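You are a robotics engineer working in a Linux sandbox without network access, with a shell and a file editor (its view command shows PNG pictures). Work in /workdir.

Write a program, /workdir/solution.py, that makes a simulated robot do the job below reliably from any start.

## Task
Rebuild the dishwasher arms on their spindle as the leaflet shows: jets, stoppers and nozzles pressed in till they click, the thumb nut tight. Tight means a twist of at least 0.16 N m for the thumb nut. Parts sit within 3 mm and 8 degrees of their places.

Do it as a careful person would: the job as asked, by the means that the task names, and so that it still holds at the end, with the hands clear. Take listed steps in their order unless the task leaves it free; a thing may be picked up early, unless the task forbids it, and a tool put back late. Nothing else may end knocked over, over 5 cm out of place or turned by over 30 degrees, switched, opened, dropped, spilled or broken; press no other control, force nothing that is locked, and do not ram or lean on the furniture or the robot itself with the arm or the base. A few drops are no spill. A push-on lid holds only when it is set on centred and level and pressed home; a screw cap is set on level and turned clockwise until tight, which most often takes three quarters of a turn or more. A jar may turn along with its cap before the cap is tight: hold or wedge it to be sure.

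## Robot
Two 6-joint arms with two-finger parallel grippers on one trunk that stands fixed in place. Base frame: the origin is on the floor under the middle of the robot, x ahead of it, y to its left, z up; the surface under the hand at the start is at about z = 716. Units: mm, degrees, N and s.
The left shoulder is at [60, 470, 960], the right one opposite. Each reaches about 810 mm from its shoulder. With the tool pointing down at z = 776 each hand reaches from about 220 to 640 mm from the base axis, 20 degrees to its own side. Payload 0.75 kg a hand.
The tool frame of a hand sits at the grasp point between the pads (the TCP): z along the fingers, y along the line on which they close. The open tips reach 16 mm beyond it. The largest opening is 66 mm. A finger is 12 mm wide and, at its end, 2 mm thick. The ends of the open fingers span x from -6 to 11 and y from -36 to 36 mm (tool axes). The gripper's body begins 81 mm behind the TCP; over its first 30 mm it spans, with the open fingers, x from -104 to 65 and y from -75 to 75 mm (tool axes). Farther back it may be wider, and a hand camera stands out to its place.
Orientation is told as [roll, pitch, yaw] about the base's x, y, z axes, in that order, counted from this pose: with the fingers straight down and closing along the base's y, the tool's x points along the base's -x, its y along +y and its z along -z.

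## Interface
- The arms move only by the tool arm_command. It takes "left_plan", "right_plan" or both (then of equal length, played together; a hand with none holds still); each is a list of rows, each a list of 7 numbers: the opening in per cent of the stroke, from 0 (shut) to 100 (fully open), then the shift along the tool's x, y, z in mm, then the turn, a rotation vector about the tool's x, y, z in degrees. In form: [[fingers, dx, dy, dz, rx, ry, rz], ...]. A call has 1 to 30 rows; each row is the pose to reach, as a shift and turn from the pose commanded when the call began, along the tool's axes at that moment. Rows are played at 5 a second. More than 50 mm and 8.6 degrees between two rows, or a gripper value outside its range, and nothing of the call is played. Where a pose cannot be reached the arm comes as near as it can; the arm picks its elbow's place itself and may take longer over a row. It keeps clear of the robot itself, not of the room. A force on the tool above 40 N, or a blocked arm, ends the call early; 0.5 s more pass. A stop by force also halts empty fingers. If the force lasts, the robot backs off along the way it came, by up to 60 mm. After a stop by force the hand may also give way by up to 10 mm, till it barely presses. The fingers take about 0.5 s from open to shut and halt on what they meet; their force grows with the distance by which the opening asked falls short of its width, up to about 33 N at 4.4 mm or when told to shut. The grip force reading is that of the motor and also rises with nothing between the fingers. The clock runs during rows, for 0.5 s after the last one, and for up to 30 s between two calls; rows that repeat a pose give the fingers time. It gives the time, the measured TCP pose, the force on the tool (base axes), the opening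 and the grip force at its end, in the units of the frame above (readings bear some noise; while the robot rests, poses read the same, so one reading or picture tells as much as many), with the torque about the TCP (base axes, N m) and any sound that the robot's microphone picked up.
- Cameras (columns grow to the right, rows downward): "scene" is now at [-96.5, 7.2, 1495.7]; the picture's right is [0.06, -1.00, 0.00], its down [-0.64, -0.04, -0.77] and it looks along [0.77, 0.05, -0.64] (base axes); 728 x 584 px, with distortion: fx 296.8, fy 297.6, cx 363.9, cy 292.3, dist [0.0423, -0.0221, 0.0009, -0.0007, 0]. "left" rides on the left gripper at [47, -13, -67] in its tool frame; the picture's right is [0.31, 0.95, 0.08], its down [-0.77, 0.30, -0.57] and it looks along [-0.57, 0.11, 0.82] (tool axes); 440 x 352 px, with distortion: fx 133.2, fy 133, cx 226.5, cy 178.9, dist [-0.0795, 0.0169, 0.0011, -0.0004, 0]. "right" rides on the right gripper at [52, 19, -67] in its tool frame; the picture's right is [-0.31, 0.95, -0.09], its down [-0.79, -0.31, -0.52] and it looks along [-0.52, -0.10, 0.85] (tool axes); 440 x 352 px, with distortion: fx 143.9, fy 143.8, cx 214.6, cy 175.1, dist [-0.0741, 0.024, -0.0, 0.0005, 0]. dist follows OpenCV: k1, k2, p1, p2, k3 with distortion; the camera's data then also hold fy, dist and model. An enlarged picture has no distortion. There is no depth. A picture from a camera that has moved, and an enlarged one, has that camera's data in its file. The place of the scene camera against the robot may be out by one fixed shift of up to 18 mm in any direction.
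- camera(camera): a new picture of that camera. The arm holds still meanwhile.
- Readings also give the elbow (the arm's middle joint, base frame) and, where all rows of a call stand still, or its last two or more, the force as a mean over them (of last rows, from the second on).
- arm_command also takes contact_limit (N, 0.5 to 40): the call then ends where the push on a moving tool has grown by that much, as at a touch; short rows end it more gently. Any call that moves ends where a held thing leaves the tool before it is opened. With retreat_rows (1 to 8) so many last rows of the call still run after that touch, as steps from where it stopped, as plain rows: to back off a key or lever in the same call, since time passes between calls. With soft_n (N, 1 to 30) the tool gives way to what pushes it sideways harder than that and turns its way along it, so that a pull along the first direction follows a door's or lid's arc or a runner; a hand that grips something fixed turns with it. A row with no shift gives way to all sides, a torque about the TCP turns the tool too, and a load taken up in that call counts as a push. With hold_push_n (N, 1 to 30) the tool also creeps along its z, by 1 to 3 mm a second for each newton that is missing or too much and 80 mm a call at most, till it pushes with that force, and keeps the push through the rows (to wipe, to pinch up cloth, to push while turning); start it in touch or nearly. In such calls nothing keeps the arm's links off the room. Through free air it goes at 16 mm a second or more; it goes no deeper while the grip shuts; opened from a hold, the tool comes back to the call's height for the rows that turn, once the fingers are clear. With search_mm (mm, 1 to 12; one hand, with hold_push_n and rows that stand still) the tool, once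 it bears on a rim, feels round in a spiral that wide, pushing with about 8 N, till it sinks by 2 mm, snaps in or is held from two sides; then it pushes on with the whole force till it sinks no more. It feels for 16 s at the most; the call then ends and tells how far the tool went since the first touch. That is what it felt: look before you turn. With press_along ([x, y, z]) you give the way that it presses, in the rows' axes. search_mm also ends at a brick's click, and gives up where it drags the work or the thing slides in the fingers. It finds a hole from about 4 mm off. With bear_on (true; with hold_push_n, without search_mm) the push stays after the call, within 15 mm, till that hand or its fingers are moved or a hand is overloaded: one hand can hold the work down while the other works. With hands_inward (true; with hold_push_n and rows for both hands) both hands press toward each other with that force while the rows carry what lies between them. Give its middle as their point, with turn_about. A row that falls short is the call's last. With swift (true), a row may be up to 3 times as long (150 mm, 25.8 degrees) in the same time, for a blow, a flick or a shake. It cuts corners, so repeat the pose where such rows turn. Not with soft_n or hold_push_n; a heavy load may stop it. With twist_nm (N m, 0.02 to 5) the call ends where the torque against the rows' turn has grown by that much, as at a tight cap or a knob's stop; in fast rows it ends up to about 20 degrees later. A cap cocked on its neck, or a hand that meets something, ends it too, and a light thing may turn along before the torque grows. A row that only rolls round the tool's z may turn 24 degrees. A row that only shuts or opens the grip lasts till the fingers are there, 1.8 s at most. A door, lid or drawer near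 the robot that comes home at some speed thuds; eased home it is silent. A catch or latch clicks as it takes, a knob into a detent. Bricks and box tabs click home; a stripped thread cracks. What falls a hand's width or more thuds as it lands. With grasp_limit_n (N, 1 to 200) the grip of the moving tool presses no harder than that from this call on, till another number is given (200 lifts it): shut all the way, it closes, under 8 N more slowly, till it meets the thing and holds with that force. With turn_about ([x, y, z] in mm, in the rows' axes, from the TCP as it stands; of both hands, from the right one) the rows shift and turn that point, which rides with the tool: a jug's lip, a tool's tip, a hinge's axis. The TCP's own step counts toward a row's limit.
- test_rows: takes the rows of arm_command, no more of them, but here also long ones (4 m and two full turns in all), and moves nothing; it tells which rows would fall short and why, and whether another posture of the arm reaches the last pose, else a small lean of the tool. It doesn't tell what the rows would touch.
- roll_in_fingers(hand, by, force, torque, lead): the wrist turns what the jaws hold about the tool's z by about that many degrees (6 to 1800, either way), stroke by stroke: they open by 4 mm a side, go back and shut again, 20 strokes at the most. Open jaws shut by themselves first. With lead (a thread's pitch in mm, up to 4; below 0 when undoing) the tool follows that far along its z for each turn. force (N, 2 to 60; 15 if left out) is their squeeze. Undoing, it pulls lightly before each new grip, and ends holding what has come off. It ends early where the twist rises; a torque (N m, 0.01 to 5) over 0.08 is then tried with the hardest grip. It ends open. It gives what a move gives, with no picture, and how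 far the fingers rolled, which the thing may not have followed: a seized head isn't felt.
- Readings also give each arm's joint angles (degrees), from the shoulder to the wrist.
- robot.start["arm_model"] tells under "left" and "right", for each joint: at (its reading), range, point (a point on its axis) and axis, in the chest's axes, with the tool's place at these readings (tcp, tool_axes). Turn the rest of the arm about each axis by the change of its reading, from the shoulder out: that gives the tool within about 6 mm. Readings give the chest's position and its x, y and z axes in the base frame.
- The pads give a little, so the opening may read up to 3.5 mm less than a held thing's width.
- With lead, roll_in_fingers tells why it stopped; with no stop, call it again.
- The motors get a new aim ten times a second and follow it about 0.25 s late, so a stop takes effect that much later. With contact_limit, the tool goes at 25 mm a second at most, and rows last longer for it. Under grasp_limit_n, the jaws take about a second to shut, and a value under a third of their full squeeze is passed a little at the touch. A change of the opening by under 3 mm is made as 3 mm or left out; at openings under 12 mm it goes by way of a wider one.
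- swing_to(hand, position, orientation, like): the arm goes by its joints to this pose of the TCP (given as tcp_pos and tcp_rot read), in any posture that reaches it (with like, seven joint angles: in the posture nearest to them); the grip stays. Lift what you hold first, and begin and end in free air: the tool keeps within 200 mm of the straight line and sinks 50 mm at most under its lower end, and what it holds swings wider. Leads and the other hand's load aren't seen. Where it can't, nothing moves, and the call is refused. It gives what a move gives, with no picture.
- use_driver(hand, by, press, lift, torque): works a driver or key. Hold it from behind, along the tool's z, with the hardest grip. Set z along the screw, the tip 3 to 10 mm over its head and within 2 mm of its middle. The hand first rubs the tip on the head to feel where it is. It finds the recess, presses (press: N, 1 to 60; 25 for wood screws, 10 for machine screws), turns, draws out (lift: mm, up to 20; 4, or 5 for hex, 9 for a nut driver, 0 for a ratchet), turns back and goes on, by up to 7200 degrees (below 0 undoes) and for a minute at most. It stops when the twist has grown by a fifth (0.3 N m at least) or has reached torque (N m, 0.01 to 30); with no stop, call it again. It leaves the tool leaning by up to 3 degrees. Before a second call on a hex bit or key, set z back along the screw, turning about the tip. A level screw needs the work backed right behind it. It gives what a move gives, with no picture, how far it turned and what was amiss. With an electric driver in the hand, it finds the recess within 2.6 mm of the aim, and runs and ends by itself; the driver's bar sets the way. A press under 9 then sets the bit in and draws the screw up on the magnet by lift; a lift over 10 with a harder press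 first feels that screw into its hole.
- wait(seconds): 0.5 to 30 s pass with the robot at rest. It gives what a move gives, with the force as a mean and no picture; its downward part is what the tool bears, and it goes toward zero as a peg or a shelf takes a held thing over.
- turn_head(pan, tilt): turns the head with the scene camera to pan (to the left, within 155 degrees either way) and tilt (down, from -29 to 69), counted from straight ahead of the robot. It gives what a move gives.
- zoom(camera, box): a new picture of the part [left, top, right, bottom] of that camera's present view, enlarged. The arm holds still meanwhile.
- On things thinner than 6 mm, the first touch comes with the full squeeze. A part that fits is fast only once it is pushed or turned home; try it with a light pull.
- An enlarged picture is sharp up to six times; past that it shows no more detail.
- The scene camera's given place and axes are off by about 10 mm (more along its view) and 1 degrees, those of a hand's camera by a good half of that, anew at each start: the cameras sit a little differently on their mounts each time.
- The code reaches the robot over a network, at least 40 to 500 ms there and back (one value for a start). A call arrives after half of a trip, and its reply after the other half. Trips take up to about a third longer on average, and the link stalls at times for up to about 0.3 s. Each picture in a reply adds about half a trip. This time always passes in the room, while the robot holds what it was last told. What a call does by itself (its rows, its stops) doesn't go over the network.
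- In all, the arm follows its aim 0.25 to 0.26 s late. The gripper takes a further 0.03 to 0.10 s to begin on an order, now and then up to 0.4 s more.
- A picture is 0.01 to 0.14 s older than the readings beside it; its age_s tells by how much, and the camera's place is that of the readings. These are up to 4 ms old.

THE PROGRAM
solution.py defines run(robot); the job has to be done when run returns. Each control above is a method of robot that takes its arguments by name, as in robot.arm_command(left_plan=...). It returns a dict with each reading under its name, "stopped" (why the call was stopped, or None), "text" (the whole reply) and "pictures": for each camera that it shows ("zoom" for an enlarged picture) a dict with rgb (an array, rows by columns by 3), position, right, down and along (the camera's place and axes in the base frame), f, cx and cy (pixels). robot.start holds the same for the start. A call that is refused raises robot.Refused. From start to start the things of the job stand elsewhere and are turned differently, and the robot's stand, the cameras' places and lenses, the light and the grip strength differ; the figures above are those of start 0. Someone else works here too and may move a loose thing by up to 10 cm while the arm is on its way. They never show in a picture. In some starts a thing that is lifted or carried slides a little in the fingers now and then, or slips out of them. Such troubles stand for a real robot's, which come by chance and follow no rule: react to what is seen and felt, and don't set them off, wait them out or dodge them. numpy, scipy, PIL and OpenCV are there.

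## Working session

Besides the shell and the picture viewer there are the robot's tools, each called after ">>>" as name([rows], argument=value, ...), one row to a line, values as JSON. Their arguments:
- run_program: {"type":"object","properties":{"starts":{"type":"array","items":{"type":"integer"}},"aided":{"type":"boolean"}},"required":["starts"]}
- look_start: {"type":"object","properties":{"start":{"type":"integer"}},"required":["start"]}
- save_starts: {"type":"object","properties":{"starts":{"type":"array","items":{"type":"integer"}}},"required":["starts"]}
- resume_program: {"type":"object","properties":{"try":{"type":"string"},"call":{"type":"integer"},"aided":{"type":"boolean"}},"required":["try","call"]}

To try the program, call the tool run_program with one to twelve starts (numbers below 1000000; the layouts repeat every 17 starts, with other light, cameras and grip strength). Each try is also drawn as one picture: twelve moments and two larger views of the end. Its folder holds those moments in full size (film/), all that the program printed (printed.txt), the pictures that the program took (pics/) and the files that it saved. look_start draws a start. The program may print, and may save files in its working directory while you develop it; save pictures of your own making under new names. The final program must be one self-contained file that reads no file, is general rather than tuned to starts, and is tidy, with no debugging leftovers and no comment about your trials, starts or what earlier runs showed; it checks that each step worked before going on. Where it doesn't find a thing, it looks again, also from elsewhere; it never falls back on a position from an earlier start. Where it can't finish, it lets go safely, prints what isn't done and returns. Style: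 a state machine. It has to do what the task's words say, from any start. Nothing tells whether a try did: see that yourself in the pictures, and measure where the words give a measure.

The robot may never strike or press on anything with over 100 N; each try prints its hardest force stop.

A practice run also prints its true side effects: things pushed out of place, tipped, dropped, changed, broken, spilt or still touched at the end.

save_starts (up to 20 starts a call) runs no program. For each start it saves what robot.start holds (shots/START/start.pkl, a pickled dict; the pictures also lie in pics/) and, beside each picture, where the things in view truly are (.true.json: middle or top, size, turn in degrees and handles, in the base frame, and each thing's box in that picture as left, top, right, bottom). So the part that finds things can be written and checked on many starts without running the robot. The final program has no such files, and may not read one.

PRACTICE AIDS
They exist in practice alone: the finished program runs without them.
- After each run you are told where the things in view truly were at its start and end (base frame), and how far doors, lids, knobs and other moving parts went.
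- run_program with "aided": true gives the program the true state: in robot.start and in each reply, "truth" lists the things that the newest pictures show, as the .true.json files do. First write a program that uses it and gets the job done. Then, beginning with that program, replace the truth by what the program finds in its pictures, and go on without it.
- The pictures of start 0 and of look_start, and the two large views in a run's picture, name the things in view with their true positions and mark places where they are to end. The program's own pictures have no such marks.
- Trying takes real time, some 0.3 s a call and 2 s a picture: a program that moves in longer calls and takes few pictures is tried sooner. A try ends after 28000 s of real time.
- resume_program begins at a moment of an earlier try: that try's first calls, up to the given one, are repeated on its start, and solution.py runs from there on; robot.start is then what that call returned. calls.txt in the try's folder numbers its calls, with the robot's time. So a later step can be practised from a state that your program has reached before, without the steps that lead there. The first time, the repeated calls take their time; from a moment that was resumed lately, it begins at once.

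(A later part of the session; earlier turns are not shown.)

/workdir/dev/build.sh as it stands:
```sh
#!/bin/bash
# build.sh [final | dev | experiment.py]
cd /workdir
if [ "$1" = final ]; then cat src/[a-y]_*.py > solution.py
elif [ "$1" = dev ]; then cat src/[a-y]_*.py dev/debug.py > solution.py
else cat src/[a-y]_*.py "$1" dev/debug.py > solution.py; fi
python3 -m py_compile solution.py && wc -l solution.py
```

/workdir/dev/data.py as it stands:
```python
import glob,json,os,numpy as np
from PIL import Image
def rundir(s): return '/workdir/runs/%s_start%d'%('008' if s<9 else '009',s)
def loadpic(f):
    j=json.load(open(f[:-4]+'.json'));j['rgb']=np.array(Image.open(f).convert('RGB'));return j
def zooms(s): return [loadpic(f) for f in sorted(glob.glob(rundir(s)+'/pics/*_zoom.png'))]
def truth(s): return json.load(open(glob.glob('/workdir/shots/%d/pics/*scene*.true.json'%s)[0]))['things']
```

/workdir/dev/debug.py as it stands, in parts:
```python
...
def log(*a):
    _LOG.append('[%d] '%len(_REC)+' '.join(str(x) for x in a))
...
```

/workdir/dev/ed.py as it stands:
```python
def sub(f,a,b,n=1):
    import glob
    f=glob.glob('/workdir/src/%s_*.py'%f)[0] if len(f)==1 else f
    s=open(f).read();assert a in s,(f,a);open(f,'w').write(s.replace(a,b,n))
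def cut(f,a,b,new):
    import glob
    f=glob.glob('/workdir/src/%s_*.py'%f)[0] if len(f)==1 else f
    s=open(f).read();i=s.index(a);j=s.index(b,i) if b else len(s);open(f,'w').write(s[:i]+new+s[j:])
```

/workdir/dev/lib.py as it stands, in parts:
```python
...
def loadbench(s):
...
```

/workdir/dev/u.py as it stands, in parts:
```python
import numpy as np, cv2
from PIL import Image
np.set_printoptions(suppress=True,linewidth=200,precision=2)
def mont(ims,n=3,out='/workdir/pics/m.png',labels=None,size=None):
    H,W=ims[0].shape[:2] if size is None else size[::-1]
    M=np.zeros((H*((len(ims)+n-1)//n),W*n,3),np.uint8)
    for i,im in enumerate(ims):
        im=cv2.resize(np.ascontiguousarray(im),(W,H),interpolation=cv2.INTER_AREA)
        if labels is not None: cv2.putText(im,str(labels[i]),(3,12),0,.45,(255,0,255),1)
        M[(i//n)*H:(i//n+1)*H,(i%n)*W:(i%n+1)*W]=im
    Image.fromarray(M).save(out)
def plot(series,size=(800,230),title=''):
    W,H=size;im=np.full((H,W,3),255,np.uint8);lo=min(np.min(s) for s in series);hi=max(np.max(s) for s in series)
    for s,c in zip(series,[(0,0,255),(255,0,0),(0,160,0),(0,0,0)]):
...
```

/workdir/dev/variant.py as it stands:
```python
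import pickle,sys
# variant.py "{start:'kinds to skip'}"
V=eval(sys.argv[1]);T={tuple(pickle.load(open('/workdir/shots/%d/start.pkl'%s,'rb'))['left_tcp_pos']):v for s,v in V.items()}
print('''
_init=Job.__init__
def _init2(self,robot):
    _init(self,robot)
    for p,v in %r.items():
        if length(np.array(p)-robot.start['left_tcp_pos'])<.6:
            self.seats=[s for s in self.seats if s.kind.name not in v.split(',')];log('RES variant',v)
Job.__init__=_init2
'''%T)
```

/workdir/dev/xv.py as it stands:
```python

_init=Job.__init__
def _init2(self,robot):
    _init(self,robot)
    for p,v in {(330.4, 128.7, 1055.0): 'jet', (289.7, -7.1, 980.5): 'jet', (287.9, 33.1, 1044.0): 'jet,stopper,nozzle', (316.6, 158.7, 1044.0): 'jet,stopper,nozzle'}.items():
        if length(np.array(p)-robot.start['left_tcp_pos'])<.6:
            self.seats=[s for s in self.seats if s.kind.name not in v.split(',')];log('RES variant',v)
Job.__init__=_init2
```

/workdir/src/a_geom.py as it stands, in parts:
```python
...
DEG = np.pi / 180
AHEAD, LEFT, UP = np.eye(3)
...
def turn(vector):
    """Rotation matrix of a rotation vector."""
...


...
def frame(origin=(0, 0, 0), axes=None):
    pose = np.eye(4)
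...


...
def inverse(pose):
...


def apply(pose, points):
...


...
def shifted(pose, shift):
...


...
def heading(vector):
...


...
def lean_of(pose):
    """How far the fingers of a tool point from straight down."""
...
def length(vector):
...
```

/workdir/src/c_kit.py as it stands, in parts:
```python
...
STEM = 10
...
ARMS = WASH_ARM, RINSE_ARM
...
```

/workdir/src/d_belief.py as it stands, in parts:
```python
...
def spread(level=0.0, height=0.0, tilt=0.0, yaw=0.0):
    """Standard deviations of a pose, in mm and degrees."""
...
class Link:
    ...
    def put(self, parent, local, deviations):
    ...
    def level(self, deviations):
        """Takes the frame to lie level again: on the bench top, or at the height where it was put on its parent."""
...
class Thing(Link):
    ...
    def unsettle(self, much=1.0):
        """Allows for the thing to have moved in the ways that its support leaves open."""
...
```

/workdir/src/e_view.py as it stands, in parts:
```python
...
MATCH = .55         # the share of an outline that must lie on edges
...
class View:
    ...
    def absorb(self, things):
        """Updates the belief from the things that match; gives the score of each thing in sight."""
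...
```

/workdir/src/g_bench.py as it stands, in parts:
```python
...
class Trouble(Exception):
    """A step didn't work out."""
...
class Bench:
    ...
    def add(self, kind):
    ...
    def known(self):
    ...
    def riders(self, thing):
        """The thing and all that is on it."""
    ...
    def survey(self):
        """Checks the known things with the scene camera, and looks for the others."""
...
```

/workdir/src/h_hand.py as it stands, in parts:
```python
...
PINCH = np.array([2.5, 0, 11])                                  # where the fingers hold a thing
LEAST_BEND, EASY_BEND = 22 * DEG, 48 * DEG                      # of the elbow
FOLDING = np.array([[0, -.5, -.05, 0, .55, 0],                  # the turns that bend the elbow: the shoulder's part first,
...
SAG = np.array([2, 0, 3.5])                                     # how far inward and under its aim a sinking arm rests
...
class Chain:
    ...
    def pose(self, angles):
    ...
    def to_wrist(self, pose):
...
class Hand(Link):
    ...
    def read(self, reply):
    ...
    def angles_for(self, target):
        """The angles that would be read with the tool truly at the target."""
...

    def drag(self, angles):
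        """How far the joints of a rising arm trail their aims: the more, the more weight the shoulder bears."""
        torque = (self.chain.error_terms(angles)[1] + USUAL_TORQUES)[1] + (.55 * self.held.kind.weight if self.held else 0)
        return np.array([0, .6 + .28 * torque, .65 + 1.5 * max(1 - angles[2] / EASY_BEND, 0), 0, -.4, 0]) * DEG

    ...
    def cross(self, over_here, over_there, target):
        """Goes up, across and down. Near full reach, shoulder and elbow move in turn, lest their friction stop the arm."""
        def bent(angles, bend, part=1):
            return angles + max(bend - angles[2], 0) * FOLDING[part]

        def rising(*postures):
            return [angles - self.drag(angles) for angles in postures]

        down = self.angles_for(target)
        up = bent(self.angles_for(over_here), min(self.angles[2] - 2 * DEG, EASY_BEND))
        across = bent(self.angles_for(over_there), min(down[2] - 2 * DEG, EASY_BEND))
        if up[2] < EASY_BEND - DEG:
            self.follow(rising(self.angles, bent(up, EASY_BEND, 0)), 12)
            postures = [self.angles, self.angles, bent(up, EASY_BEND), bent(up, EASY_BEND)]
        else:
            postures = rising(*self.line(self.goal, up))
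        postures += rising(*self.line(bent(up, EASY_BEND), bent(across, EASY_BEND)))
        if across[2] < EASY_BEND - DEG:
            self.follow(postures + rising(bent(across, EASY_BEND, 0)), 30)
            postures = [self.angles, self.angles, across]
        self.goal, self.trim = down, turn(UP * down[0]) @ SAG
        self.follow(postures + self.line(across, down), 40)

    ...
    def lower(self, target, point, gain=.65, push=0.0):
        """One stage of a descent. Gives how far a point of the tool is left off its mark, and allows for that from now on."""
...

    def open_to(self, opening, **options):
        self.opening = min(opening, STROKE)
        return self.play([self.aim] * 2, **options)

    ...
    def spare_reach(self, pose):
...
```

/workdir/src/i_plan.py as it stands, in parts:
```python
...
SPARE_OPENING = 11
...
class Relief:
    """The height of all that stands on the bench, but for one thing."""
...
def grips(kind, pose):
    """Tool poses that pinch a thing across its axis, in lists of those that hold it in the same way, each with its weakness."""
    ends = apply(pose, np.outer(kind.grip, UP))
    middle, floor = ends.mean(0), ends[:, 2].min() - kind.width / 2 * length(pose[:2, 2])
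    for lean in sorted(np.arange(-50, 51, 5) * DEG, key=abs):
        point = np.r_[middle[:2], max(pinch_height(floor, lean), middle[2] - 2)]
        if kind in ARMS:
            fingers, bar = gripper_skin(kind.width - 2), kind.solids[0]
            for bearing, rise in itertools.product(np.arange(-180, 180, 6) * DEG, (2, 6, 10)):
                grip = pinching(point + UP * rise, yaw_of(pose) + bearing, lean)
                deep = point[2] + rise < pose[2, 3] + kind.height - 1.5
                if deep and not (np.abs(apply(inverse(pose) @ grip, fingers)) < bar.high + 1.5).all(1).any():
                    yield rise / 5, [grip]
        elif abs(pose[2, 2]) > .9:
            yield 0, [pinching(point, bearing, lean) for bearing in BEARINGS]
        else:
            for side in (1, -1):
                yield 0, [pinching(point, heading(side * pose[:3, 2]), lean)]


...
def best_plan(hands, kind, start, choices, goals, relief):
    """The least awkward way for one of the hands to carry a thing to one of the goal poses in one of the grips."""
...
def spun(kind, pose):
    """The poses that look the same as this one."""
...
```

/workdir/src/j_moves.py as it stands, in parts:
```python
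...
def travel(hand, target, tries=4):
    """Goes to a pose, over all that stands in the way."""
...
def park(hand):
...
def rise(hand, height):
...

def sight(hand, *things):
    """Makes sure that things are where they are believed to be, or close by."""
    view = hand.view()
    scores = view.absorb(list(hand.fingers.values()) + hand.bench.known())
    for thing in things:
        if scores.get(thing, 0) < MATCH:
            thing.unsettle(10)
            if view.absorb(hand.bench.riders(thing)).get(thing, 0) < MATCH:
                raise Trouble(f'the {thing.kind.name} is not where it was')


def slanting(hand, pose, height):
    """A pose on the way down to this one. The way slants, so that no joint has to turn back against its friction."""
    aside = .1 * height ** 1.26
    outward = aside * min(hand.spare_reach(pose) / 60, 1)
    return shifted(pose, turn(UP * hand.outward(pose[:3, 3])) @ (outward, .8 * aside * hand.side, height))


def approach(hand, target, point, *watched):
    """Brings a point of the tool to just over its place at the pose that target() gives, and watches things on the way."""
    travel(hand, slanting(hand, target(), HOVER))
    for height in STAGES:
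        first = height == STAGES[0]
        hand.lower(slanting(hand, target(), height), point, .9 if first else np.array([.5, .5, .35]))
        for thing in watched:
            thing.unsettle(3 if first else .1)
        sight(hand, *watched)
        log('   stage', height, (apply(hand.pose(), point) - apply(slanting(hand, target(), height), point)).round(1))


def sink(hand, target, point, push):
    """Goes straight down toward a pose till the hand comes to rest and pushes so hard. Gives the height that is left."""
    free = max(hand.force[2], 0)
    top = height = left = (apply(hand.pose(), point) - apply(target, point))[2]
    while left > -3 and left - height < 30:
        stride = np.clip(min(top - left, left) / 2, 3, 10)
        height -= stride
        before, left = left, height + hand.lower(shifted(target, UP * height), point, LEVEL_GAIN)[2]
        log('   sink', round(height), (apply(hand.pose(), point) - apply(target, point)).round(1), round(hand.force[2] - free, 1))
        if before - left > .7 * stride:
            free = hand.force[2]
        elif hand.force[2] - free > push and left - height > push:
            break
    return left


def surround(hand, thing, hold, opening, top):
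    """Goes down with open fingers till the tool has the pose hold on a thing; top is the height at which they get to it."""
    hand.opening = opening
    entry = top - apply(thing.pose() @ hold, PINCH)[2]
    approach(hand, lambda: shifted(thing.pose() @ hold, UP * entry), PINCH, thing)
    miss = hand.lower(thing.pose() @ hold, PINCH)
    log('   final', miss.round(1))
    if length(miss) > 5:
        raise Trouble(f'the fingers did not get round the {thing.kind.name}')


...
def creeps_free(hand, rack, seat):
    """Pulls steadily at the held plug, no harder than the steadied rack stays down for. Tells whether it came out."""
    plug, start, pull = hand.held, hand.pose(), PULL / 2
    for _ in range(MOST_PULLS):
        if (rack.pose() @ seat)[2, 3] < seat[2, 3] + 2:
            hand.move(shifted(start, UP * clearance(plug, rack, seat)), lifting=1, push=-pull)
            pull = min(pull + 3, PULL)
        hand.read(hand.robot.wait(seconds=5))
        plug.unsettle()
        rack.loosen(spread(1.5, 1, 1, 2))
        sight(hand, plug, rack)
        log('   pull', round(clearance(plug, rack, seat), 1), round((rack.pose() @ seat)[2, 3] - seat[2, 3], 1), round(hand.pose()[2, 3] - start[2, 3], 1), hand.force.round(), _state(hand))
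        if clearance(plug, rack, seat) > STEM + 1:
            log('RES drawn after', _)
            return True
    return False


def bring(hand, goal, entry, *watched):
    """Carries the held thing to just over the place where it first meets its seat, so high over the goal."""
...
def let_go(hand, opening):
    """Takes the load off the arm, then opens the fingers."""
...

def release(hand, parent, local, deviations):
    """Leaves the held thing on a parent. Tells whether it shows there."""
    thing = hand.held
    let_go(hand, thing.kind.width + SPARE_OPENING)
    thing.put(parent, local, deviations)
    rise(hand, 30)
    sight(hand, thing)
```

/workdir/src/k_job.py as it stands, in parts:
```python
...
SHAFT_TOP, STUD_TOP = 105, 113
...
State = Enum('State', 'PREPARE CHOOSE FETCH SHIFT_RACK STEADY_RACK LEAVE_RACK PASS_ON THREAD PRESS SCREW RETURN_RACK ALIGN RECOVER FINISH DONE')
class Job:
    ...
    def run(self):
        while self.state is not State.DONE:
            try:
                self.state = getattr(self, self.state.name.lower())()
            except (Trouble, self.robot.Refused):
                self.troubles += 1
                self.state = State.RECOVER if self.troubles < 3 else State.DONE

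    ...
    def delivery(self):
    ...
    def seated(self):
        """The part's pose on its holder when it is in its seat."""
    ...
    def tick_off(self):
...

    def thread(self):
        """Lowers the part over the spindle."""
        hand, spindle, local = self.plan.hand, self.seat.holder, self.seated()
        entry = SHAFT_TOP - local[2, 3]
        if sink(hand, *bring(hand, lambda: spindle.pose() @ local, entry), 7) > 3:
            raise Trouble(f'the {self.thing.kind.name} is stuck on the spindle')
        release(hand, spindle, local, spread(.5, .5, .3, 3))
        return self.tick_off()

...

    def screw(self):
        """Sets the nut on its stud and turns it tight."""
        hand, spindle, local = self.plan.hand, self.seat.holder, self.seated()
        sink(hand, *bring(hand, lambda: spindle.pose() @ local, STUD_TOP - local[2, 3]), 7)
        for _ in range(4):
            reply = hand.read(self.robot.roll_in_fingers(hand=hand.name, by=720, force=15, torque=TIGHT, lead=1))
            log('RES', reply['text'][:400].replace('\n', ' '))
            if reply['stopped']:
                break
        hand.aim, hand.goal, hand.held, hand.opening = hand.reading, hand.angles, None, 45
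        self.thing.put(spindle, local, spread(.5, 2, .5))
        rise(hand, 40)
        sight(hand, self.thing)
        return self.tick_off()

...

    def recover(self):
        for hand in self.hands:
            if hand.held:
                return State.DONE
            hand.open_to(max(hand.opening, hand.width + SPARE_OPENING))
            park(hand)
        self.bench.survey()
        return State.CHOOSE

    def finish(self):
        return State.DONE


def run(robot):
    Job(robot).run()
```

View /workdir/pics/m.png

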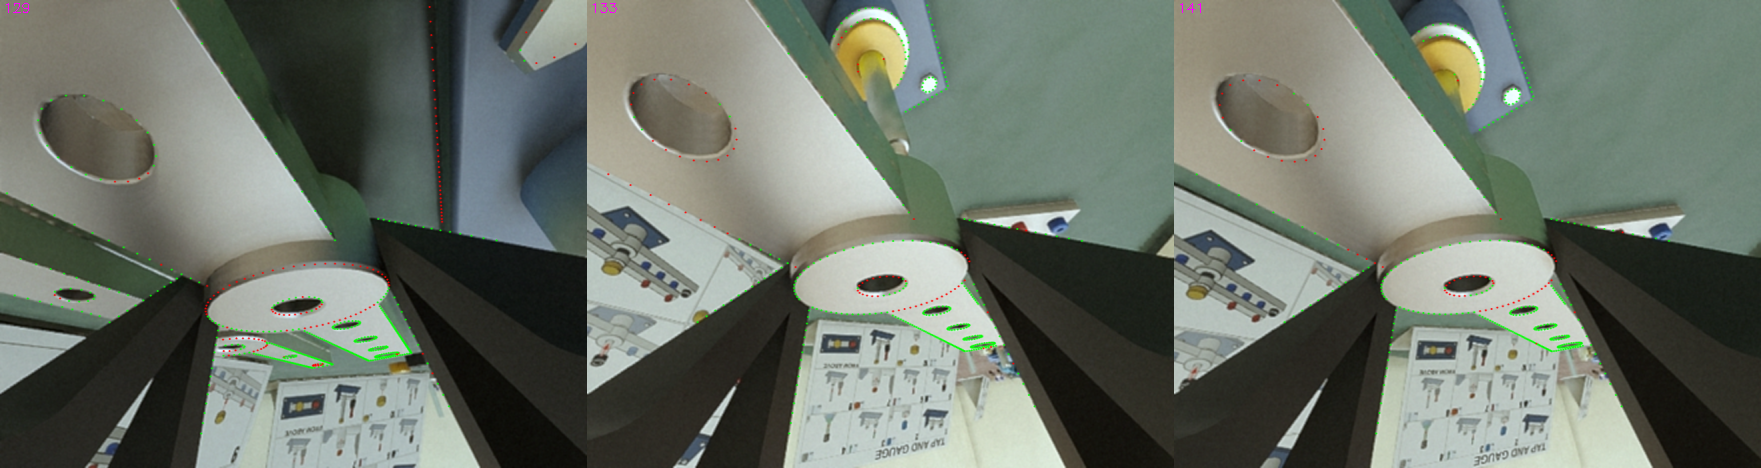

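```bash
cd /workdir && dev/lg 040_start0 120 128;  dev/lg 040_start0 176 180; cd dev; python3 replay.py 040_start0 124 128 179; cat t11.py
```

```text
[120] see spin:55 wash:83 rins:68 rack:100 thru:70 spac:100 jet:69 cam [-0.1 -0. -0.3 -0.1 -0. 0.1]
[120] stage 17 [0.2 1. -0.]
[121] r 1 [89 6 3 5] -> [567.7 -92.2 752.0] F [6 2 3] w 58.6 
[122] see spin:46 wash:79 rins:48 rack:100 thru:65 jet:62 cam [0.1 0.1 0. -0. 0. -0.]
[122] stage 9 [0.1 0.5 0.7]
[123] r 1 [89 5 2 4] -> [565.9 -92.1 745.4] F [5 2 4] w 58.6 
[124] see spin:39 wash:69 rins:42 rack:100 thru:64 jet:62 cam [-0. 0. 0.3 0. 0.1 0.]
[124] stage 3 [-0.3 0.5 0.3]
[125] r 2 [89 9 1 8] -> [563.0 -93.4 731.0] F [-4 -3 7] w 58.6 
[125] final [-2.4 -1. -2.3]
[126] r 2 [0 0 0 0] {'grasp_limit_n': 6.0} -> [562.5 -93.1 730.0] F [-11 -6 7] w 48.0 
[127] r 2 [0 0 0 0] {'grasp_limit_n': 200.0} -> [562.5 -93.1 730.0] F [-11 -6 6] w 47.7 
[128] see spin:25 wash:42 rins:61 rack:92 cam [0.2 -0.2 0.7 -0. -0.1 -0.]
[128] see wash:47 cam [0. 0. 0. 0. 0. 0.]
[128] TROUBLE the wash arm is not where it was
[128] STATE recover 155.9 real 168
[176] r 1 [89 -4 -2 6] -> [565.5 -98.4 748.9] F [7 2 4] w 58.5 
[177] see spin:65 wash:85 rins:92 cam [0. 0.1 0.2 0. 0.1 0.]
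[177] stage 9 [-0.5 -0.1 -0.]
[178] r 1 [89 -3 -1 5] -> [563.1 -98.2 739.2] F [-4 -3 5] w 58.5 
[179] see spin:62 wash:77 rins:93 cam [-0.1 -0.2 -0.8 -0. 0.2 0.]
[179] stage 3 [-1.9 -0.4 -3.8]
[180] r 2 [89 -8 0 12] -> [561.1 -98.3 723.7] F [-22 -12 9] w 58.5 
[180] final [-3.5 -0.8 -3.7]
[180] TROUBLE the fingers did not get round the wash arm
import os;os.environ['OPENBLAS_NUM_THREADS']='1'
from lib import *
import lib
lib.log=lambda *a:None
for s in eval(sys.argv[1]):
    b,L,R=loadbench(s);rack=b.all_of(STOPPER)[0].parent;t0=time.time()
    b.wash_arm.put(b.spindle,frame(UP*41),spread());b.small[0].put(b.spindle,frame(UP*35),spread())
    jet=min((t for t in b.all_of(JET) if t.parent is rack),key=lambda t:t.pose()[1,3]);rel=Relief(b,rack)
    J=[t for t in b.all_of(JET) if t.parent is rack];c0=station_cost(R,L,rack,rack.pose(),J,rel);st=stations(R,L,rack,J,rel)
    if not st:print(s,'none');continue
    p=best_plan([R,L],JET,jet.pose(),[(w,[g]) for w,al in grips(JET,jet.pose()) for g in al],[st[0]@jet.local],Relief(b,jet))
    w=best_way(rack.pose(),st[0],rel);wc=way_cost(w,rel);c1=station_cost(R,L,rack,st[0],J,rel)
    rack.put(None,st[0],spread());c,a,hold=steadying(L,rack,st[0],rel);L.anchor=a;L.width=21;L.note_pose(L.chain.pose(L.angles_for(a.pose()@hold)))
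    out=[];seats=sorted(JET_HOLES,key=lambda x:apply(b.wash_arm.pose(),(x,0,0))[1])
    for j,x in zip(sorted(J,key=lambda t:t.pose()[1,3]),seats):
        q=best_plan([R],JET,j.pose(),list(grips(JET,j.pose())),spun(JET,b.wash_arm.pose()@frame((x,0,10))),Relief(b,j))
        out.append((round(float(q.cost),1),)+((int(lean_of(j.pose()@q.hold)/DEG+.5),int(R.angles_for(j.pose()@q.hold)[5]/DEG)) if q.hand else ()));j.put(b.wash_arm,frame((x,0,10)),spread())
    print(s,'%.0f %.0f'%(c0,c1),p.hand.name[0],st[0][:2,3],int(yaw_of(st[0])/DEG),'plan %.1f'%p.cost,'way',len(w),'%.1f'%wc,out,'%.0fs'%(time.time()-t0))
```

View /workdir/pics/m.png

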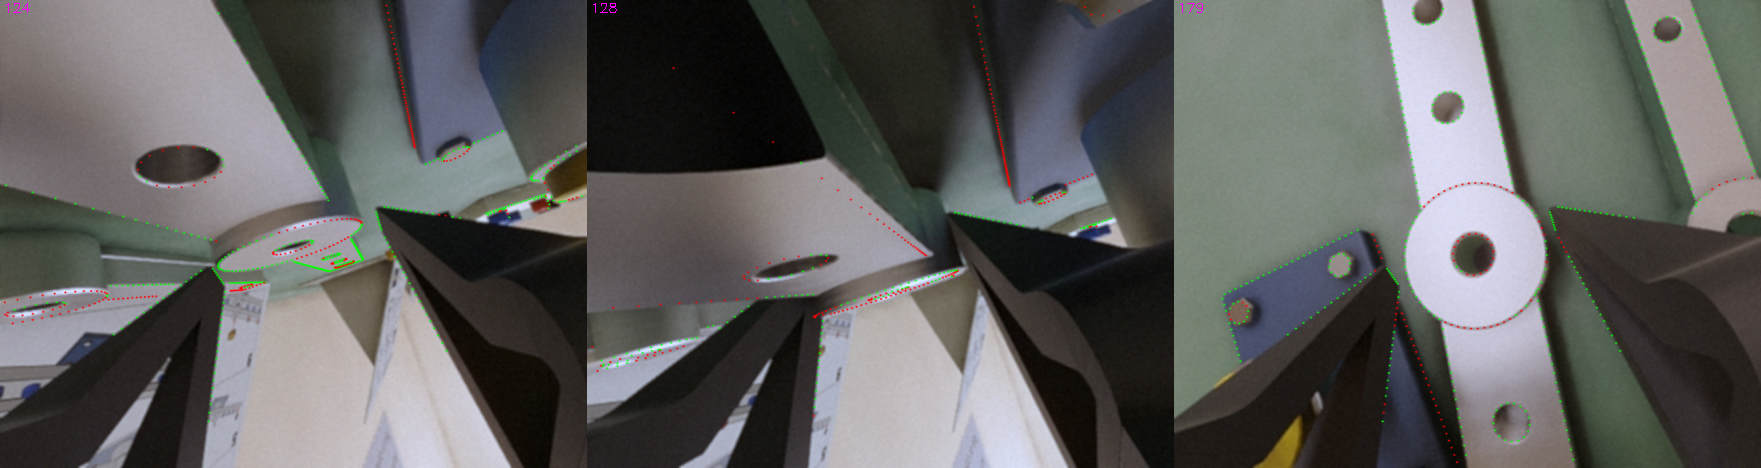

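```bash
cd /workdir && python3 - <<'E'
import sys;sys.path.insert(0,'dev')
from ed import *
sub('i',"""                deep = point[2] + rise < pose[2, 3] + kind.height - 1.5
                if deep and not""","""                top = pose[2, 3] + kind.height
                if point[2] + rise + 1.5 < top < apply(grip, EYE)[2] - 28 and not""")
sub('h',"LEAST_BEND, EASY_BEND =","EYE = np.array([50, 0, -67])                                    # about where the hand's camera is\nLEAST_BEND, EASY_BEND =")
sub('h',"self.goal, self.trim = down, turn(UP * down[0]) @ SAG","self.goal, self.trim = down, turn(UP * down[0]) @ SAG + UP * self.load()")
sub('h',"(.55 * self.held.kind.weight if self.held else 0)",".55 * self.load()")
sub('h',"    def drag(self, angles):","""    def load(self):
        return self.held.kind.weight if self.held else 0

    def drag(self, angles):""")
sub('h',"    def open_to(self","""    def feel(self, push, width):
        \"\"\"Sinks till the held thing bears on a rim, feels round for the hole and pushes it in.\"\"\"
        down, plan = -self.pose()[2, :3], self.name + '_plan'
        reply = self.read(self.robot.arm_command(**{plan: [[0] * 7] * 10}, hold_push_n=push, search_mm=width, press_along=down.tolist()))
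        log('RES feel', push, reply.get(f'the {self.name} tool went since the first touch'), reply['time_s'], str(reply['stopped'])[26:70], self.heard)
        if not reply['stopped']:    # only a stop leaves the arm's aim where the readings are
            self.read(self.robot.arm_command(**{plan: [[0, *(down * way).tolist(), 0, 0, 0] for way in range(2, 61, 2)]}, contact_limit=2))
        self.aim, self.goal = self.reading, self.angles

    def open_to(self""")
cut('j',"def sight(","def sink(",'''def sight(hand, *things):
    """Looks with the hand's camera. Gives those of the things that show neither where they are believed to be nor close by."""
    view, belief, lost = hand.view(), hand.belief, set()
    scores = view.absorb(list(hand.fingers.values()) + hand.bench.known())
    for thing in things:
        if scores.get(thing, 1) < MATCH:
            before = belief.cov.copy()
            thing.unsettle(10)
            if view.absorb(hand.bench.riders(thing)).get(thing, 0) < MATCH:
                belief.cov = before
                lost.add(thing)
                log('RES lost', thing.kind.name, round(scores[thing], 2))
    return lost


def insist(lost):
    for thing in lost:
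        raise Trouble(f'the {thing.kind.name} is not where it should be')


def above(hand, pose, height, aside=0.0):
    """A pose from which the hand can sink to this one without any joint turning back against its friction."""
    wrist = hand.chain.to_wrist(inverse(hand.parent.pose()) @ pose)
    outward = max(aside * min(hand.spare_reach(pose) / 60, 1), -(wrist[2] + height / 2) / length(wrist[:2]) * height)
    return shifted(pose, turn(UP * heading(wrist)) @ (outward, .8 * aside * hand.side, height))


def slanting(hand, pose, height):
    return above(hand, pose, height, .1 * height ** 1.26)


def approach(hand, target, point, *watched):
    """Brings a point of the tool to just over its place at the pose that target() gives, and watches things on the way."""
    travel(hand, slanting(hand, target(), HOVER))
    lost = set(watched)
    for height in STAGES:
        first = height == STAGES[0]
        hand.lower(slanting(hand, target(), height), point, .9 if first else np.array([.5, .5, .35]))
        for thing in watched:
            thing.unsettle(2 if first else .1)
        lost &= sight(hand, *watched)
        if not first:
            insist(lost)
        log('   stage', height, (apply(hand.pose(), point) - apply(slanting(hand, target(), height), point)).round(1))


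''')
cut('j',"    approach(hand, lambda: shifted(thing.pose() @ hold, UP * entry)","    if length(miss) > 5",'''    approach(hand, lambda: above(hand, thing.pose() @ hold, entry), PINCH, thing)
    for height in np.linspace(entry + STAGES[-1], 0, int(entry / 6) + 2)[1:]:
        miss = hand.lower(above(hand, thing.pose() @ hold, height), PINCH, .5)
        log('   final', miss.round(1))
''')
sub('j',"""        sight(hand, plug, rack)
""","""        sight(hand, plug, rack)
""")
cut('j',"def release(",None,'''def release(hand, parent, local, deviations):
    """Leaves the held thing on a parent, and makes sure that it shows there."""
    thing = hand.held
    let_go(hand, thing.kind.width + SPARE_OPENING)
    thing.put(parent, local, deviations)
    rise(hand, 30)
    insist(sight(hand, thing))


''')
cut('k',"    def thread(self):","    def screw(self):",'''    def height_left(self):
        """How far the held part still is over its seat."""
        self.thing.unsettle(2)
        self.seat.holder.unsettle(10 * (self.seat.holder.kind in ARMS))
        sight(self.plan.hand, self.thing)
        log('RES left', (inverse(self.seat.holder.pose()) @ self.thing.pose())[:3, 3] - self.seat.place)
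        return (inverse(self.seat.holder.pose()) @ self.thing.pose())[2, 3] - self.seat.place[2]

    def thread(self):
        """Lowers the part over the spindle."""
        hand, spindle, local = self.plan.hand, self.seat.holder, self.seated()
        bring(hand, lambda: spindle.pose() @ local, STUD_TOP - 3 - local[2, 3])
        for width in (4, 5, 7, 9):
            hand.feel(6, width)
            if self.height_left() < 3:
                release(hand, spindle, local, spread(.5, .5, .3, 3))
                return self.tick_off()
        raise Trouble(f'the {self.thing.kind.name} is stuck on the spindle')

    def press(self):
        """Sets the plug into its hole and pushes till it clicks."""
        hand, arm, local = self.plan.hand, self.seat.holder, self.seated()
        bring(hand, lambda: arm.pose() @ local, STEM, arm)
        hand.heard = ''
        for width in (3, 4, 5):
            hand.feel(30, width)
            if self.height_left() < 3 and hand.heard:
                arm.level(spread(.3, .2, .3, 2))
                release(hand, arm, local, spread(.3, .5, .5))
                return self.tick_off()
        raise Trouble(f'the {self.thing.kind.name} does not click')

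''')
cut('k',"    def recover(self):","    def finish(self):",'''    def recover(self):
        hand = self.plan and self.plan.hand
        if hand and hand.held and abs(hand.width - hand.held.kind.width) < 6:
            rise(hand, 80 if self.seat and self.seat.holder is self.bench.spindle else 25)
            if self.seat and self.seat.holder.kind in ARMS:
                self.seat.holder.level(spread(.3, .2, .3, 2))
            return self.delivery()
        for hand in self.hands:
            hand.held = hand.anchor = None
            hand.open_to(max(hand.opening, hand.width + SPARE_OPENING))
            park(hand)
        self.bench.survey()
        return State.CHOOSE

''')
sub('k',"self.troubles < 3","self.troubles < 4")
E
cat > dev/t17.py <<'E'
import os;os.environ['OPENBLAS_NUM_THREADS']='1'
from lib import *
import lib
lib.log=lambda *a:None
for s in eval(sys.argv[1]):
    b,L,R=loadbench(s);o=[]
    for t,z in((b.wash_arm,41),(b.rinse_arm,83)):
        p=best_plan([R,L],t.kind,t.pose(),list(grips(t.kind,t.pose())),spun(t.kind,b.spindle.pose()@frame(UP*z)),Relief(b,t))
        g=t.pose()@p.hold if p.hand else None
        o.append('%.1f %s lean %d spin %d spare %d pinch z %.0f'%(p.cost,p.hand.name[0],lean_of(g)/DEG+.5,p.hand.angles_for(g)[5]/DEG,p.hand.spare_reach(g),apply(g,PINCH)[2]) if p.hand else 'none')
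        t.put(b.spindle,frame(UP*z),spread())
    print(s,*o,sep=' | ')
E
cd dev; python3 t17.py "range(17)"
```

```text
0 | 27.8 r lean 40 spin 91 spare 36 pinch z 13 | 31.7 r lean 40 spin 119 spare 26 pinch z 18
1 | 15.6 r lean 30 spin -78 spare 51 pinch z 13 | 26.6 r lean 35 spin -62 spare 21 pinch z 14
2 | 8.7 r lean 25 spin -66 spare 56 pinch z 13 | 8.4 r lean 5 spin -37 spare 49 pinch z 14
3 | 7.1 r lean 15 spin 106 spare 66 pinch z 13 | 11.8 r lean 30 spin -53 spare 47 pinch z 14
4 | 16.6 r lean 35 spin 85 spare 64 pinch z 17 | 8.3 r lean 25 spin -57 spare 48 pinch z 10
5 | 21.8 r lean 40 spin 93 spare 53 pinch z 21 | 10.7 r lean 30 spin -88 spare 66 pinch z 10
6 | 5.3 r lean 20 spin -55 spare 70 pinch z 13 | 12.3 r lean 30 spin -59 spare 45 pinch z 14
7 | 8.5 r lean 15 spin -39 spare 60 pinch z 21 | 5.8 r lean 25 spin -46 spare 59 pinch z 10
8 | 10.0 r lean 30 spin -75 spare 67 pinch z 13 | 10.2 r lean 30 spin -56 spare 52 pinch z 14
9 | 2.7 r lean 10 spin -21 spare 70 pinch z 17 | 1.0 r lean 5 spin -34 spare 74 pinch z 10
10 | 4.4 r lean 10 spin -65 spare 64 pinch z 13 | 9.8 r lean 30 spin -49 spare 55 pinch z 14
11 | 2.8 r lean 15 spin -48 spare 72 pinch z 13 | 5.3 r lean 0 spin -24 spare 66 pinch z 18
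12 | 11.4 r lean 20 spin -76 spare 65 pinch z 21 | 4.2 r lean 20 spin -58 spare 63 pinch z 10
13 | 8.1 r lean 20 spin -71 spare 67 pinch z 13 | 18.8 r lean 35 spin -78 spare 37 pinch z 14
14 | 7.0 r lean 15 spin 88 spare 63 pinch z 17 | 13.5 r lean 30 spin -69 spare 43 pinch z 14
15 | 7.7 r lean 20 spin -79 spare 64 pinch z 13 | 7.5 r lean 25 spin -44 spare 50 pinch z 10
16 | 11.0 r lean 30 spin -72 spare 59 pinch z 13 | 28.9 r lean 40 spin 118 spare 33 pinch z 18
```

```bash
cd /workdir && python3 - <<'E'
import sys;sys.path.insert(0,'dev')
from ed import *
sub('i',"yield rise / 5, [grip]","yield rise ** 2 / 8, [grip]")
sub('i',"(2, 6, 10)","(0, 3, 6, 10)")
E
cd dev; time python3 t17.py "range(17)"; cd ..; python3 dev/variant.py "{1:'jet,stopper',0:'jet,stopper,nozzle',3:'jet,stopper,nozzle',5:'jet',13:'jet,stopper'}" > dev/xv.py; dev/build.sh dev/xv.py
```

```text
0 | 27.5 r lean 40 spin 91 spare 36 pinch z 11 | 42.2 r lean 40 spin 119 spare 26 pinch z 18
1 | 16.3 r lean 30 spin -78 spare 52 pinch z 14 | 29.9 r lean 35 spin -62 spare 21 pinch z 14
2 | 8.3 r lean 25 spin -66 spare 55 pinch z 11 | 7.9 r lean 20 spin 90 spare 55 pinch z 8
3 | 6.7 r lean 15 spin 106 spare 66 pinch z 11 | 13.9 r lean 30 spin -60 spare 40 pinch z 8
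4 | 19.9 r lean 35 spin 85 spare 64 pinch z 17 | 9.0 r lean 25 spin -57 spare 48 pinch z 11
5 | 25.4 r lean 30 spin -70 spare 35 pinch z 14 | 10.3 r lean 30 spin -89 spare 66 pinch z 8
6 | 4.9 r lean 20 spin -55 spare 70 pinch z 11 | 15.3 r lean 25 spin -51 spare 33 pinch z 11
7 | 9.5 r lean 20 spin -66 spare 59 pinch z 11 | 6.5 r lean 25 spin -46 spare 59 pinch z 11
8 | 10.7 r lean 30 spin -75 spare 68 pinch z 14 | 11.8 r lean 30 spin -62 spare 44 pinch z 8
9 | 2.6 r lean 10 spin -21 spare 70 pinch z 14 | 0.6 r lean 5 spin -34 spare 74 pinch z 8
10 | 4.0 r lean 10 spin -65 spare 64 pinch z 11 | 10.8 r lean 30 spin -57 spare 49 pinch z 8
11 | 2.4 r lean 15 spin -48 spare 72 pinch z 11 | 8.7 r lean 15 spin 85 spare 77 pinch z 11
12 | 12.3 r lean 5 spin -23 spare 47 pinch z 14 | 3.8 r lean 20 spin -58 spare 63 pinch z 8
13 | 7.7 r lean 20 spin -71 spare 67 pinch z 11 | 22.1 r lean 35 spin -78 spare 37 pinch z 14
14 | 6.9 r lean 15 spin 88 spare 62 pinch z 14 | 15.9 r lean 25 spin -62 spare 33 pinch z 11
15 | 7.3 r lean 20 spin -79 spare 64 pinch z 11 | 8.2 r lean 25 spin -44 spare 50 pinch z 11
16 | 11.7 r lean 30 spin -72 spare 59 pinch z 14 | 36.3 r lean 40 spin 113 spare 23 pinch z 14
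1846 solution.py
real	0m19.499s
user	0m19.436s
sys	0m0.052s
```

>>> run_program(starts=[1,0,3,5,13,16], aided=true)

```text
start 1: the program ran to its end; ended at 1077 s after 708 calls; force stops 2, the hardest at 40 N; side effects: tap cap was pushed out of place; picture: runs/043_start1/film.png
truly, at the start (base frame, mm): thrust washer middle [511.0, 231.0, 723.0], turned -70.0 degrees; wash arm middle [538.0, -88.0, 733.0], turned -73.0 degrees; spacer bush middle [569.0, 195.0, 728.0], turned -101.0 degrees; rinse arm middle [612.0, -88.0, 730.0], turned -84.0 degrees; wash jet middle [317.0, 130.0, 737.0], turned -48.0 degrees; wash jet middle [336.0, -385.0, 737.0], turned 130.0 degrees; wash jet middle [346.0, 164.0, 737.0], turned -126.0 degrees; wash jet middle [352.0, -426.0, 737.0], turned -171.0 degrees; wash jet middle [375.0, 198.0, 737.0], turned 43.0 degrees; wash jet middle [409.0, 170.0, 737.0], turned -74.0 degrees; clean-out stopper middle [419.0, -352.0, 737.0], turned -22.0 degrees; clean-out stopper middle [435.0, -392.0, 737.0], turned 76.0 degrees; rinse nozzle middle [351.0, 101.0, 737.0], turned 58.0 degrees; rinse nozzle middle [380.0, 136.0, 737.0], turned 24.0 degrees; rinse nozzle middle [377.0, -368.0, 737.0], turned -78.0 degrees; rinse nozzle middle [394.0, -409.0, 737.0], turned -51.0 degrees
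truly, at the end (base frame, mm): thrust washer middle [468.0, -94.0, 758.0], turned -117.0 degrees; wash arm middle [468.0, -95.0, 774.0], turned -87.0 degrees; spacer bush middle [468.0, -95.0, 795.0], turned -176.0 degrees; rinse arm middle [468.0, -94.0, 813.0], turned -87.0 degrees; wash jet middle [315.0, 132.0, 737.0], turned -49.0 degrees; wash jet middle [331.0, -385.0, 737.0], turned 127.0 degrees; wash jet middle [345.0, 166.0, 737.0], turned -127.0 degrees; wash jet middle [348.0, -426.0, 737.0], turned -173.0 degrees; wash jet middle [374.0, 200.0, 737.0], turned 43.0 degrees; wash jet middle [407.0, 171.0, 737.0], turned -75.0 degrees; clean-out stopper middle [415.0, -352.0, 737.0], turned -22.0 degrees; clean-out stopper middle [431.0, -392.0, 737.0], turned 76.0 degrees; rinse nozzle middle [464.0, -20.0, 821.0], turned 80.0 degrees; rinse nozzle middle [460.0, 45.0, 821.0], turned 83.0 degrees; rinse nozzle middle [473.0, -169.0, 820.0], turned -66.0 degrees; rinse nozzle middle [476.0, -234.0, 821.0], turned -25.0 degrees

start 0: the program ran to its end; ended at 291 s after 169 calls; force stops 12, the hardest at 40 N; side effects: arm washer is still touched; picture: runs/043_start0/film.png
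truly, at the start (base frame, mm): thrust washer middle [644.0, 125.0, 719.0], turned -57.0 degrees; wash arm middle [578.0, -95.0, 729.0], turned -99.0 degrees; spacer bush middle [511.0, 129.0, 724.0], turned -75.0 degrees; rinse arm middle [655.0, -119.0, 726.0], turned -96.0 degrees; wash jet middle [449.0, -437.0, 733.0], turned -52.0 degrees; wash jet middle [468.0, -397.0, 733.0], turned 75.0 degrees; wash jet middle [409.0, -418.0, 733.0], turned 62.0 degrees; wash jet middle [432.0, 196.0, 733.0], turned -122.0 degrees; wash jet middle [459.0, 139.0, 733.0], turned -38.0 degrees; wash jet middle [474.0, 181.0, 733.0], turned -157.0 degrees; clean-out stopper middle [375.0, 170.0, 733.0], turned 126.0 degrees; clean-out stopper middle [389.0, 211.0, 733.0], turned -65.0 degrees; rinse nozzle middle [368.0, -398.0, 733.0], turned 20.0 degrees; rinse nozzle middle [387.0, -359.0, 733.0], turned -50.0 degrees; rinse nozzle middle [417.0, 155.0, 733.0], turned -90.0 degrees; rinse nozzle middle [427.0, -378.0, 733.0], turned -61.0 degrees
truly, at the end (base frame, mm): thrust washer middle [496.0, -120.0, 759.0], turned -155.0 degrees; wash arm middle [578.0, -95.0, 729.0], turned -99.0 degrees; spacer bush middle [511.0, 129.0, 724.0], turned -75.0 degrees; rinse arm middle [655.0, -119.0, 726.0], turned -96.0 degrees; wash jet middle [449.0, -437.0, 733.0], turned -52.0 degrees; wash jet middle [468.0, -397.0, 733.0], turned 75.0 degrees; wash jet middle [409.0, -418.0, 733.0], turned 62.0 degrees; wash jet middle [432.0, 196.0, 733.0], turned -122.0 degrees; wash jet middle [459.0, 139.0, 733.0], turned -38.0 degrees; wash jet middle [474.0, 181.0, 733.0], turned -157.0 degrees; clean-out stopper middle [375.0, 170.0, 733.0], turned 126.0 degrees; clean-out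 stopper middle [389.0, 211.0, 733.0], turned -65.0 degrees; rinse nozzle middle [368.0, -398.0, 733.0], turned 20.0 degrees; rinse nozzle middle [387.0, -359.0, 733.0], turned -50.0 degrees; rinse nozzle middle [417.0, 155.0, 733.0], turned -90.0 degrees; rinse nozzle middle [427.0, -378.0, 733.0], turned -61.0 degrees

start 3: the program ran to its end; ended at 1093 s after 572 calls; force stops 1, the hardest at 40 N; side effects: tap cap was pushed out of place; picture: runs/043_start3/film.png
truly, at the start (base frame, mm): thrust washer middle [454.0, 146.0, 721.0], turned -95.0 degrees; wash arm middle [485.0, -97.0, 731.0], turned -98.0 degrees; spacer bush middle [498.0, 132.0, 726.0], turned -100.0 degrees; rinse arm middle [564.0, -71.0, 728.0], turned -87.0 degrees; wash jet middle [391.0, -395.0, 736.0], turned 18.0 degrees; wash jet middle [329.0, -387.0, 735.0], turned -37.0 degrees; wash jet middle [365.0, -360.0, 735.0], turned 51.0 degrees; wash jet middle [253.0, 200.0, 735.0], turned -162.0 degrees; wash jet middle [343.0, 201.0, 735.0], turned -170.0 degrees; wash jet middle [344.0, 157.0, 735.0], turned 165.0 degrees; clean-out stopper middle [401.0, -333.0, 735.0], turned -142.0 degrees; clean-out stopper middle [427.0, -369.0, 735.0], turned -79.0 degrees; rinse nozzle middle [299.0, 156.0, 735.0], turned -39.0 degrees; rinse nozzle middle [298.0, 200.0, 735.0], turned -145.0 degrees; rinse nozzle middle [355.0, -422.0, 735.0], turned -76.0 degrees; rinse nozzle middle [254.0, 156.0, 735.0], turned 106.0 degrees
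truly, at the end (base frame, mm): thrust washer middle [408.0, -97.0, 756.0], turned -175.0 degrees; wash arm middle [408.0, -97.0, 772.0], turned 93.0 degrees; spacer bush middle [408.0, -97.0, 793.0], turned -162.0 degrees; rinse arm middle [407.0, -97.0, 811.0], turned -88.0 degrees; wash jet middle [391.0, -395.0, 736.0], turned 18.0 degrees; wash jet middle [329.0, -387.0, 735.0], turned -37.0 degrees; wash jet middle [365.0, -360.0, 735.0], turned 51.0 degrees; wash jet middle [253.0, 200.0, 735.0], turned -162.0 degrees; wash jet middle [343.0, 201.0, 735.0], turned -170.0 degrees; wash jet middle [344.0, 157.0, 735.0], turned 165.0 degrees; clean-out stopper middle [401.0, -333.0, 735.0], turned -142.0 degrees; clean-out stopper middle [427.0, -369.0, 735.0], turned -79.0 degrees; rinse nozzle middle [299.0, 156.0, 735.0], turned -39.0 degrees; rinse nozzle middle [298.0, 200.0, 735.0], turned -145.0 degrees; rinse nozzle middle [355.0, -422.0, 735.0], turned -76.0 degrees; rinse nozzle middle [254.0, 156.0, 735.0], turned 106.0 degrees

start 5: the program ran to its end; ended at 633 s after 416 calls; force stops 0; side effects: arm nozzle2 is still touched; picture: runs/043_start5/film.png
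truly, at the start (base frame, mm): thrust washer middle [601.0, 76.0, 725.0], turned -73.0 degrees; wash arm middle [614.0, -158.0, 735.0], turned -86.0 degrees; spacer bush middle [580.0, -470.0, 730.0], turned -95.0 degrees; rinse arm middle [550.0, -150.0, 732.0], turned -83.0 degrees; wash jet middle [294.0, -455.0, 739.0], turned 38.0 degrees; wash jet middle [382.0, -438.0, 739.0], turned -3.0 degrees; wash jet middle [338.0, -447.0, 739.0], turned -111.0 degrees; wash jet middle [391.0, -481.0, 739.0], turned 2.0 degrees; wash jet middle [348.0, 38.0, 740.0], turned 108.0 degrees; wash jet middle [370.0, 76.0, 739.0], turned 134.0 degrees; clean-out stopper middle [448.0, 30.0, 739.0], turned -2.0 degrees; clean-out stopper middle [425.0, -7.0, 739.0], turned 12.0 degrees; rinse nozzle middle [346.0, -490.0, 739.0], turned 42.0 degrees; rinse nozzle middle [386.0, 16.0, 739.0], turned 109.0 degrees; rinse nozzle middle [409.0, 53.0, 739.0], turned -161.0 degrees; rinse nozzle middle [302.0, -499.0, 739.0], turned -103.0 degrees
truly, at the end (base frame, mm): thrust washer middle [466.0, -155.0, 760.0], turned -147.0 degrees; wash arm middle [466.0, -156.0, 776.0], turned -102.0 degrees; spacer bush middle [466.0, -156.0, 797.0], turned -54.0 degrees; rinse arm middle [468.0, -157.0, 842.0], turned -94.0 degrees; wash jet middle [293.0, -455.0, 739.0], turned 37.0 degrees; wash jet middle [382.0, -437.0, 739.0], turned -3.0 degrees; wash jet middle [338.0, -446.0, 739.0], turned -111.0 degrees; wash jet middle [390.0, -480.0, 739.0], turned 2.0 degrees; wash jet middle [346.0, 35.0, 739.0], turned 105.0 degrees; wash jet middle [368.0, 73.0, 739.0], turned 134.0 degrees; clean-out stopper middle [501.0, 14.0, 784.0], turned -31.0 degrees; clean-out stopper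 middle [431.0, -327.0, 784.0], turned -10.0 degrees; rinse nozzle middle [463.0, -232.0, 841.0], turned 52.0 degrees; rinse nozzle middle [472.0, -83.0, 861.0], turned 122.0 degrees; rinse nozzle middle [407.0, 50.0, 739.0], turned -160.0 degrees; rinse nozzle middle [459.0, -297.0, 833.0], turned -70.0 degrees

start 13: the program ran to its end; ended at 354 s after 216 calls; force stops 0; side effects: arm rinse is still touched; picture: runs/043_start13/film.png
truly, at the start (base frame, mm): thrust washer middle [635.0, 89.0, 730.0], turned -109.0 degrees; wash arm middle [555.0, -173.0, 740.0], turned -84.0 degrees; spacer bush middle [496.0, -478.0, 735.0], turned -111.0 degrees; rinse arm middle [626.0, -174.0, 737.0], turned -80.0 degrees; wash jet middle [463.0, 78.0, 744.0], turned -47.0 degrees; wash jet middle [367.0, -330.0, 745.0], turned -148.0 degrees; wash jet middle [407.0, 107.0, 744.0], turned 89.0 degrees; wash jet middle [420.0, 65.0, 744.0], turned 163.0 degrees; wash jet middle [311.0, -360.0, 744.0], turned 149.0 degrees; wash jet middle [324.0, -318.0, 744.0], turned 90.0 degrees; clean-out stopper middle [410.0, -343.0, 744.0], turned 57.0 degrees; clean-out stopper middle [398.0, -385.0, 744.0], turned -157.0 degrees; rinse nozzle middle [355.0, -373.0, 744.0], turned -84.0 degrees; rinse nozzle middle [450.0, 120.0, 744.0], turned 122.0 degrees; rinse nozzle middle [364.0, 94.0, 744.0], turned 169.0 degrees; rinse nozzle middle [377.0, 52.0, 744.0], turned -87.0 degrees
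truly, at the end (base frame, mm): thrust washer middle [482.0, -162.0, 765.0], turned 132.0 degrees; wash arm middle [482.0, -162.0, 781.0], turned -93.0 degrees; spacer bush middle [482.0, -162.0, 802.0], turned -74.0 degrees; rinse arm middle [491.0, -163.0, 876.0], turned -93.0 degrees; wash jet middle [463.0, 78.0, 744.0], turned -47.0 degrees; wash jet middle [367.0, -330.0, 745.0], turned -148.0 degrees; wash jet middle [407.0, 107.0, 744.0], turned 89.0 degrees; wash jet middle [420.0, 65.0, 744.0], turned 163.0 degrees; wash jet middle [311.0, -360.0, 744.0], turned 149.0 degrees; wash jet middle [324.0, -318.0, 744.0], turned 90.0 degrees; clean-out stopper middle [410.0, -343.0, 744.0], turned 57.0 degrees; clean-out stopper middle [398.0, -385.0, 744.0], turned -157.0 degrees; rinse nozzle middle [355.0, -373.0, 744.0], turned -84.0 degrees; rinse nozzle middle [450.0, 120.0, 744.0], turned 122.0 degrees; rinse nozzle middle [364.0, 94.0, 744.0], turned 169.0 degrees; rinse nozzle middle [377.0, 52.0, 744.0], turned -87.0 degrees

start 16: the program ran to its end; ended at 1191 s after 631 calls; force stops 0; side effects: arm jet4 is still touched; picture: runs/043_start16/film.png
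truly, at the start (base frame, mm): thrust washer middle [630.0, 163.0, 729.0], turned -107.0 degrees; wash arm middle [556.0, -108.0, 739.0], turned -87.0 degrees; spacer bush middle [522.0, 267.0, 734.0], turned -75.0 degrees; rinse arm middle [607.0, -57.0, 736.0], turned -89.0 degrees; wash jet middle [360.0, 196.0, 743.0], turned 104.0 degrees; wash jet middle [390.0, -333.0, 743.0], turned 129.0 degrees; wash jet middle [364.0, -390.0, 743.0], turned 3.0 degrees; wash jet middle [343.0, 156.0, 743.0], turned -109.0 degrees; wash jet middle [443.0, 162.0, 743.0], turned 9.0 degrees; wash jet middle [406.0, -374.0, 743.0], turned 95.0 degrees; clean-out stopper middle [432.0, -317.0, 743.0], turned -134.0 degrees; clean-out stopper middle [448.0, -358.0, 743.0], turned -44.0 degrees; rinse nozzle middle [348.0, -349.0, 743.0], turned 106.0 degrees; rinse nozzle middle [402.0, 179.0, 743.0], turned -152.0 degrees; rinse nozzle middle [385.0, 138.0, 743.0], turned -132.0 degrees; rinse nozzle middle [426.0, 121.0, 743.0], turned -32.0 degrees
truly, at the end (base frame, mm): thrust washer middle [475.0, -102.0, 764.0], turned 156.0 degrees; wash arm middle [475.0, -103.0, 781.0], turned -94.0 degrees; spacer bush middle [522.0, 267.0, 734.0], turned -75.0 degrees; rinse arm middle [607.0, -57.0, 736.0], turned -89.0 degrees; wash jet middle [359.0, 199.0, 743.0], turned 103.0 degrees; wash jet middle [469.0, -197.0, 794.0], turned -162.0 degrees; wash jet middle [466.0, -237.0, 796.0], turned 79.0 degrees; wash jet middle [479.0, -30.0, 796.0], turned -151.0 degrees; wash jet middle [441.0, 163.0, 743.0], turned 8.0 degrees; wash jet middle [472.0, -157.0, 792.0], turned 142.0 degrees; clean-out stopper middle [312.0, -97.0, 743.0], turned -31.0 degrees; clean-out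 stopper middle [348.0, -76.0, 753.0], turned 53.0 degrees; rinse nozzle middle [256.0, -117.0, 733.0], turned 21.0 degrees; rinse nozzle middle [400.0, 181.0, 743.0], turned -153.0 degrees; rinse nozzle middle [383.0, 140.0, 743.0], turned -133.0 degrees; rinse nozzle middle [424.0, 122.0, 743.0], turned -33.0 degrees
```

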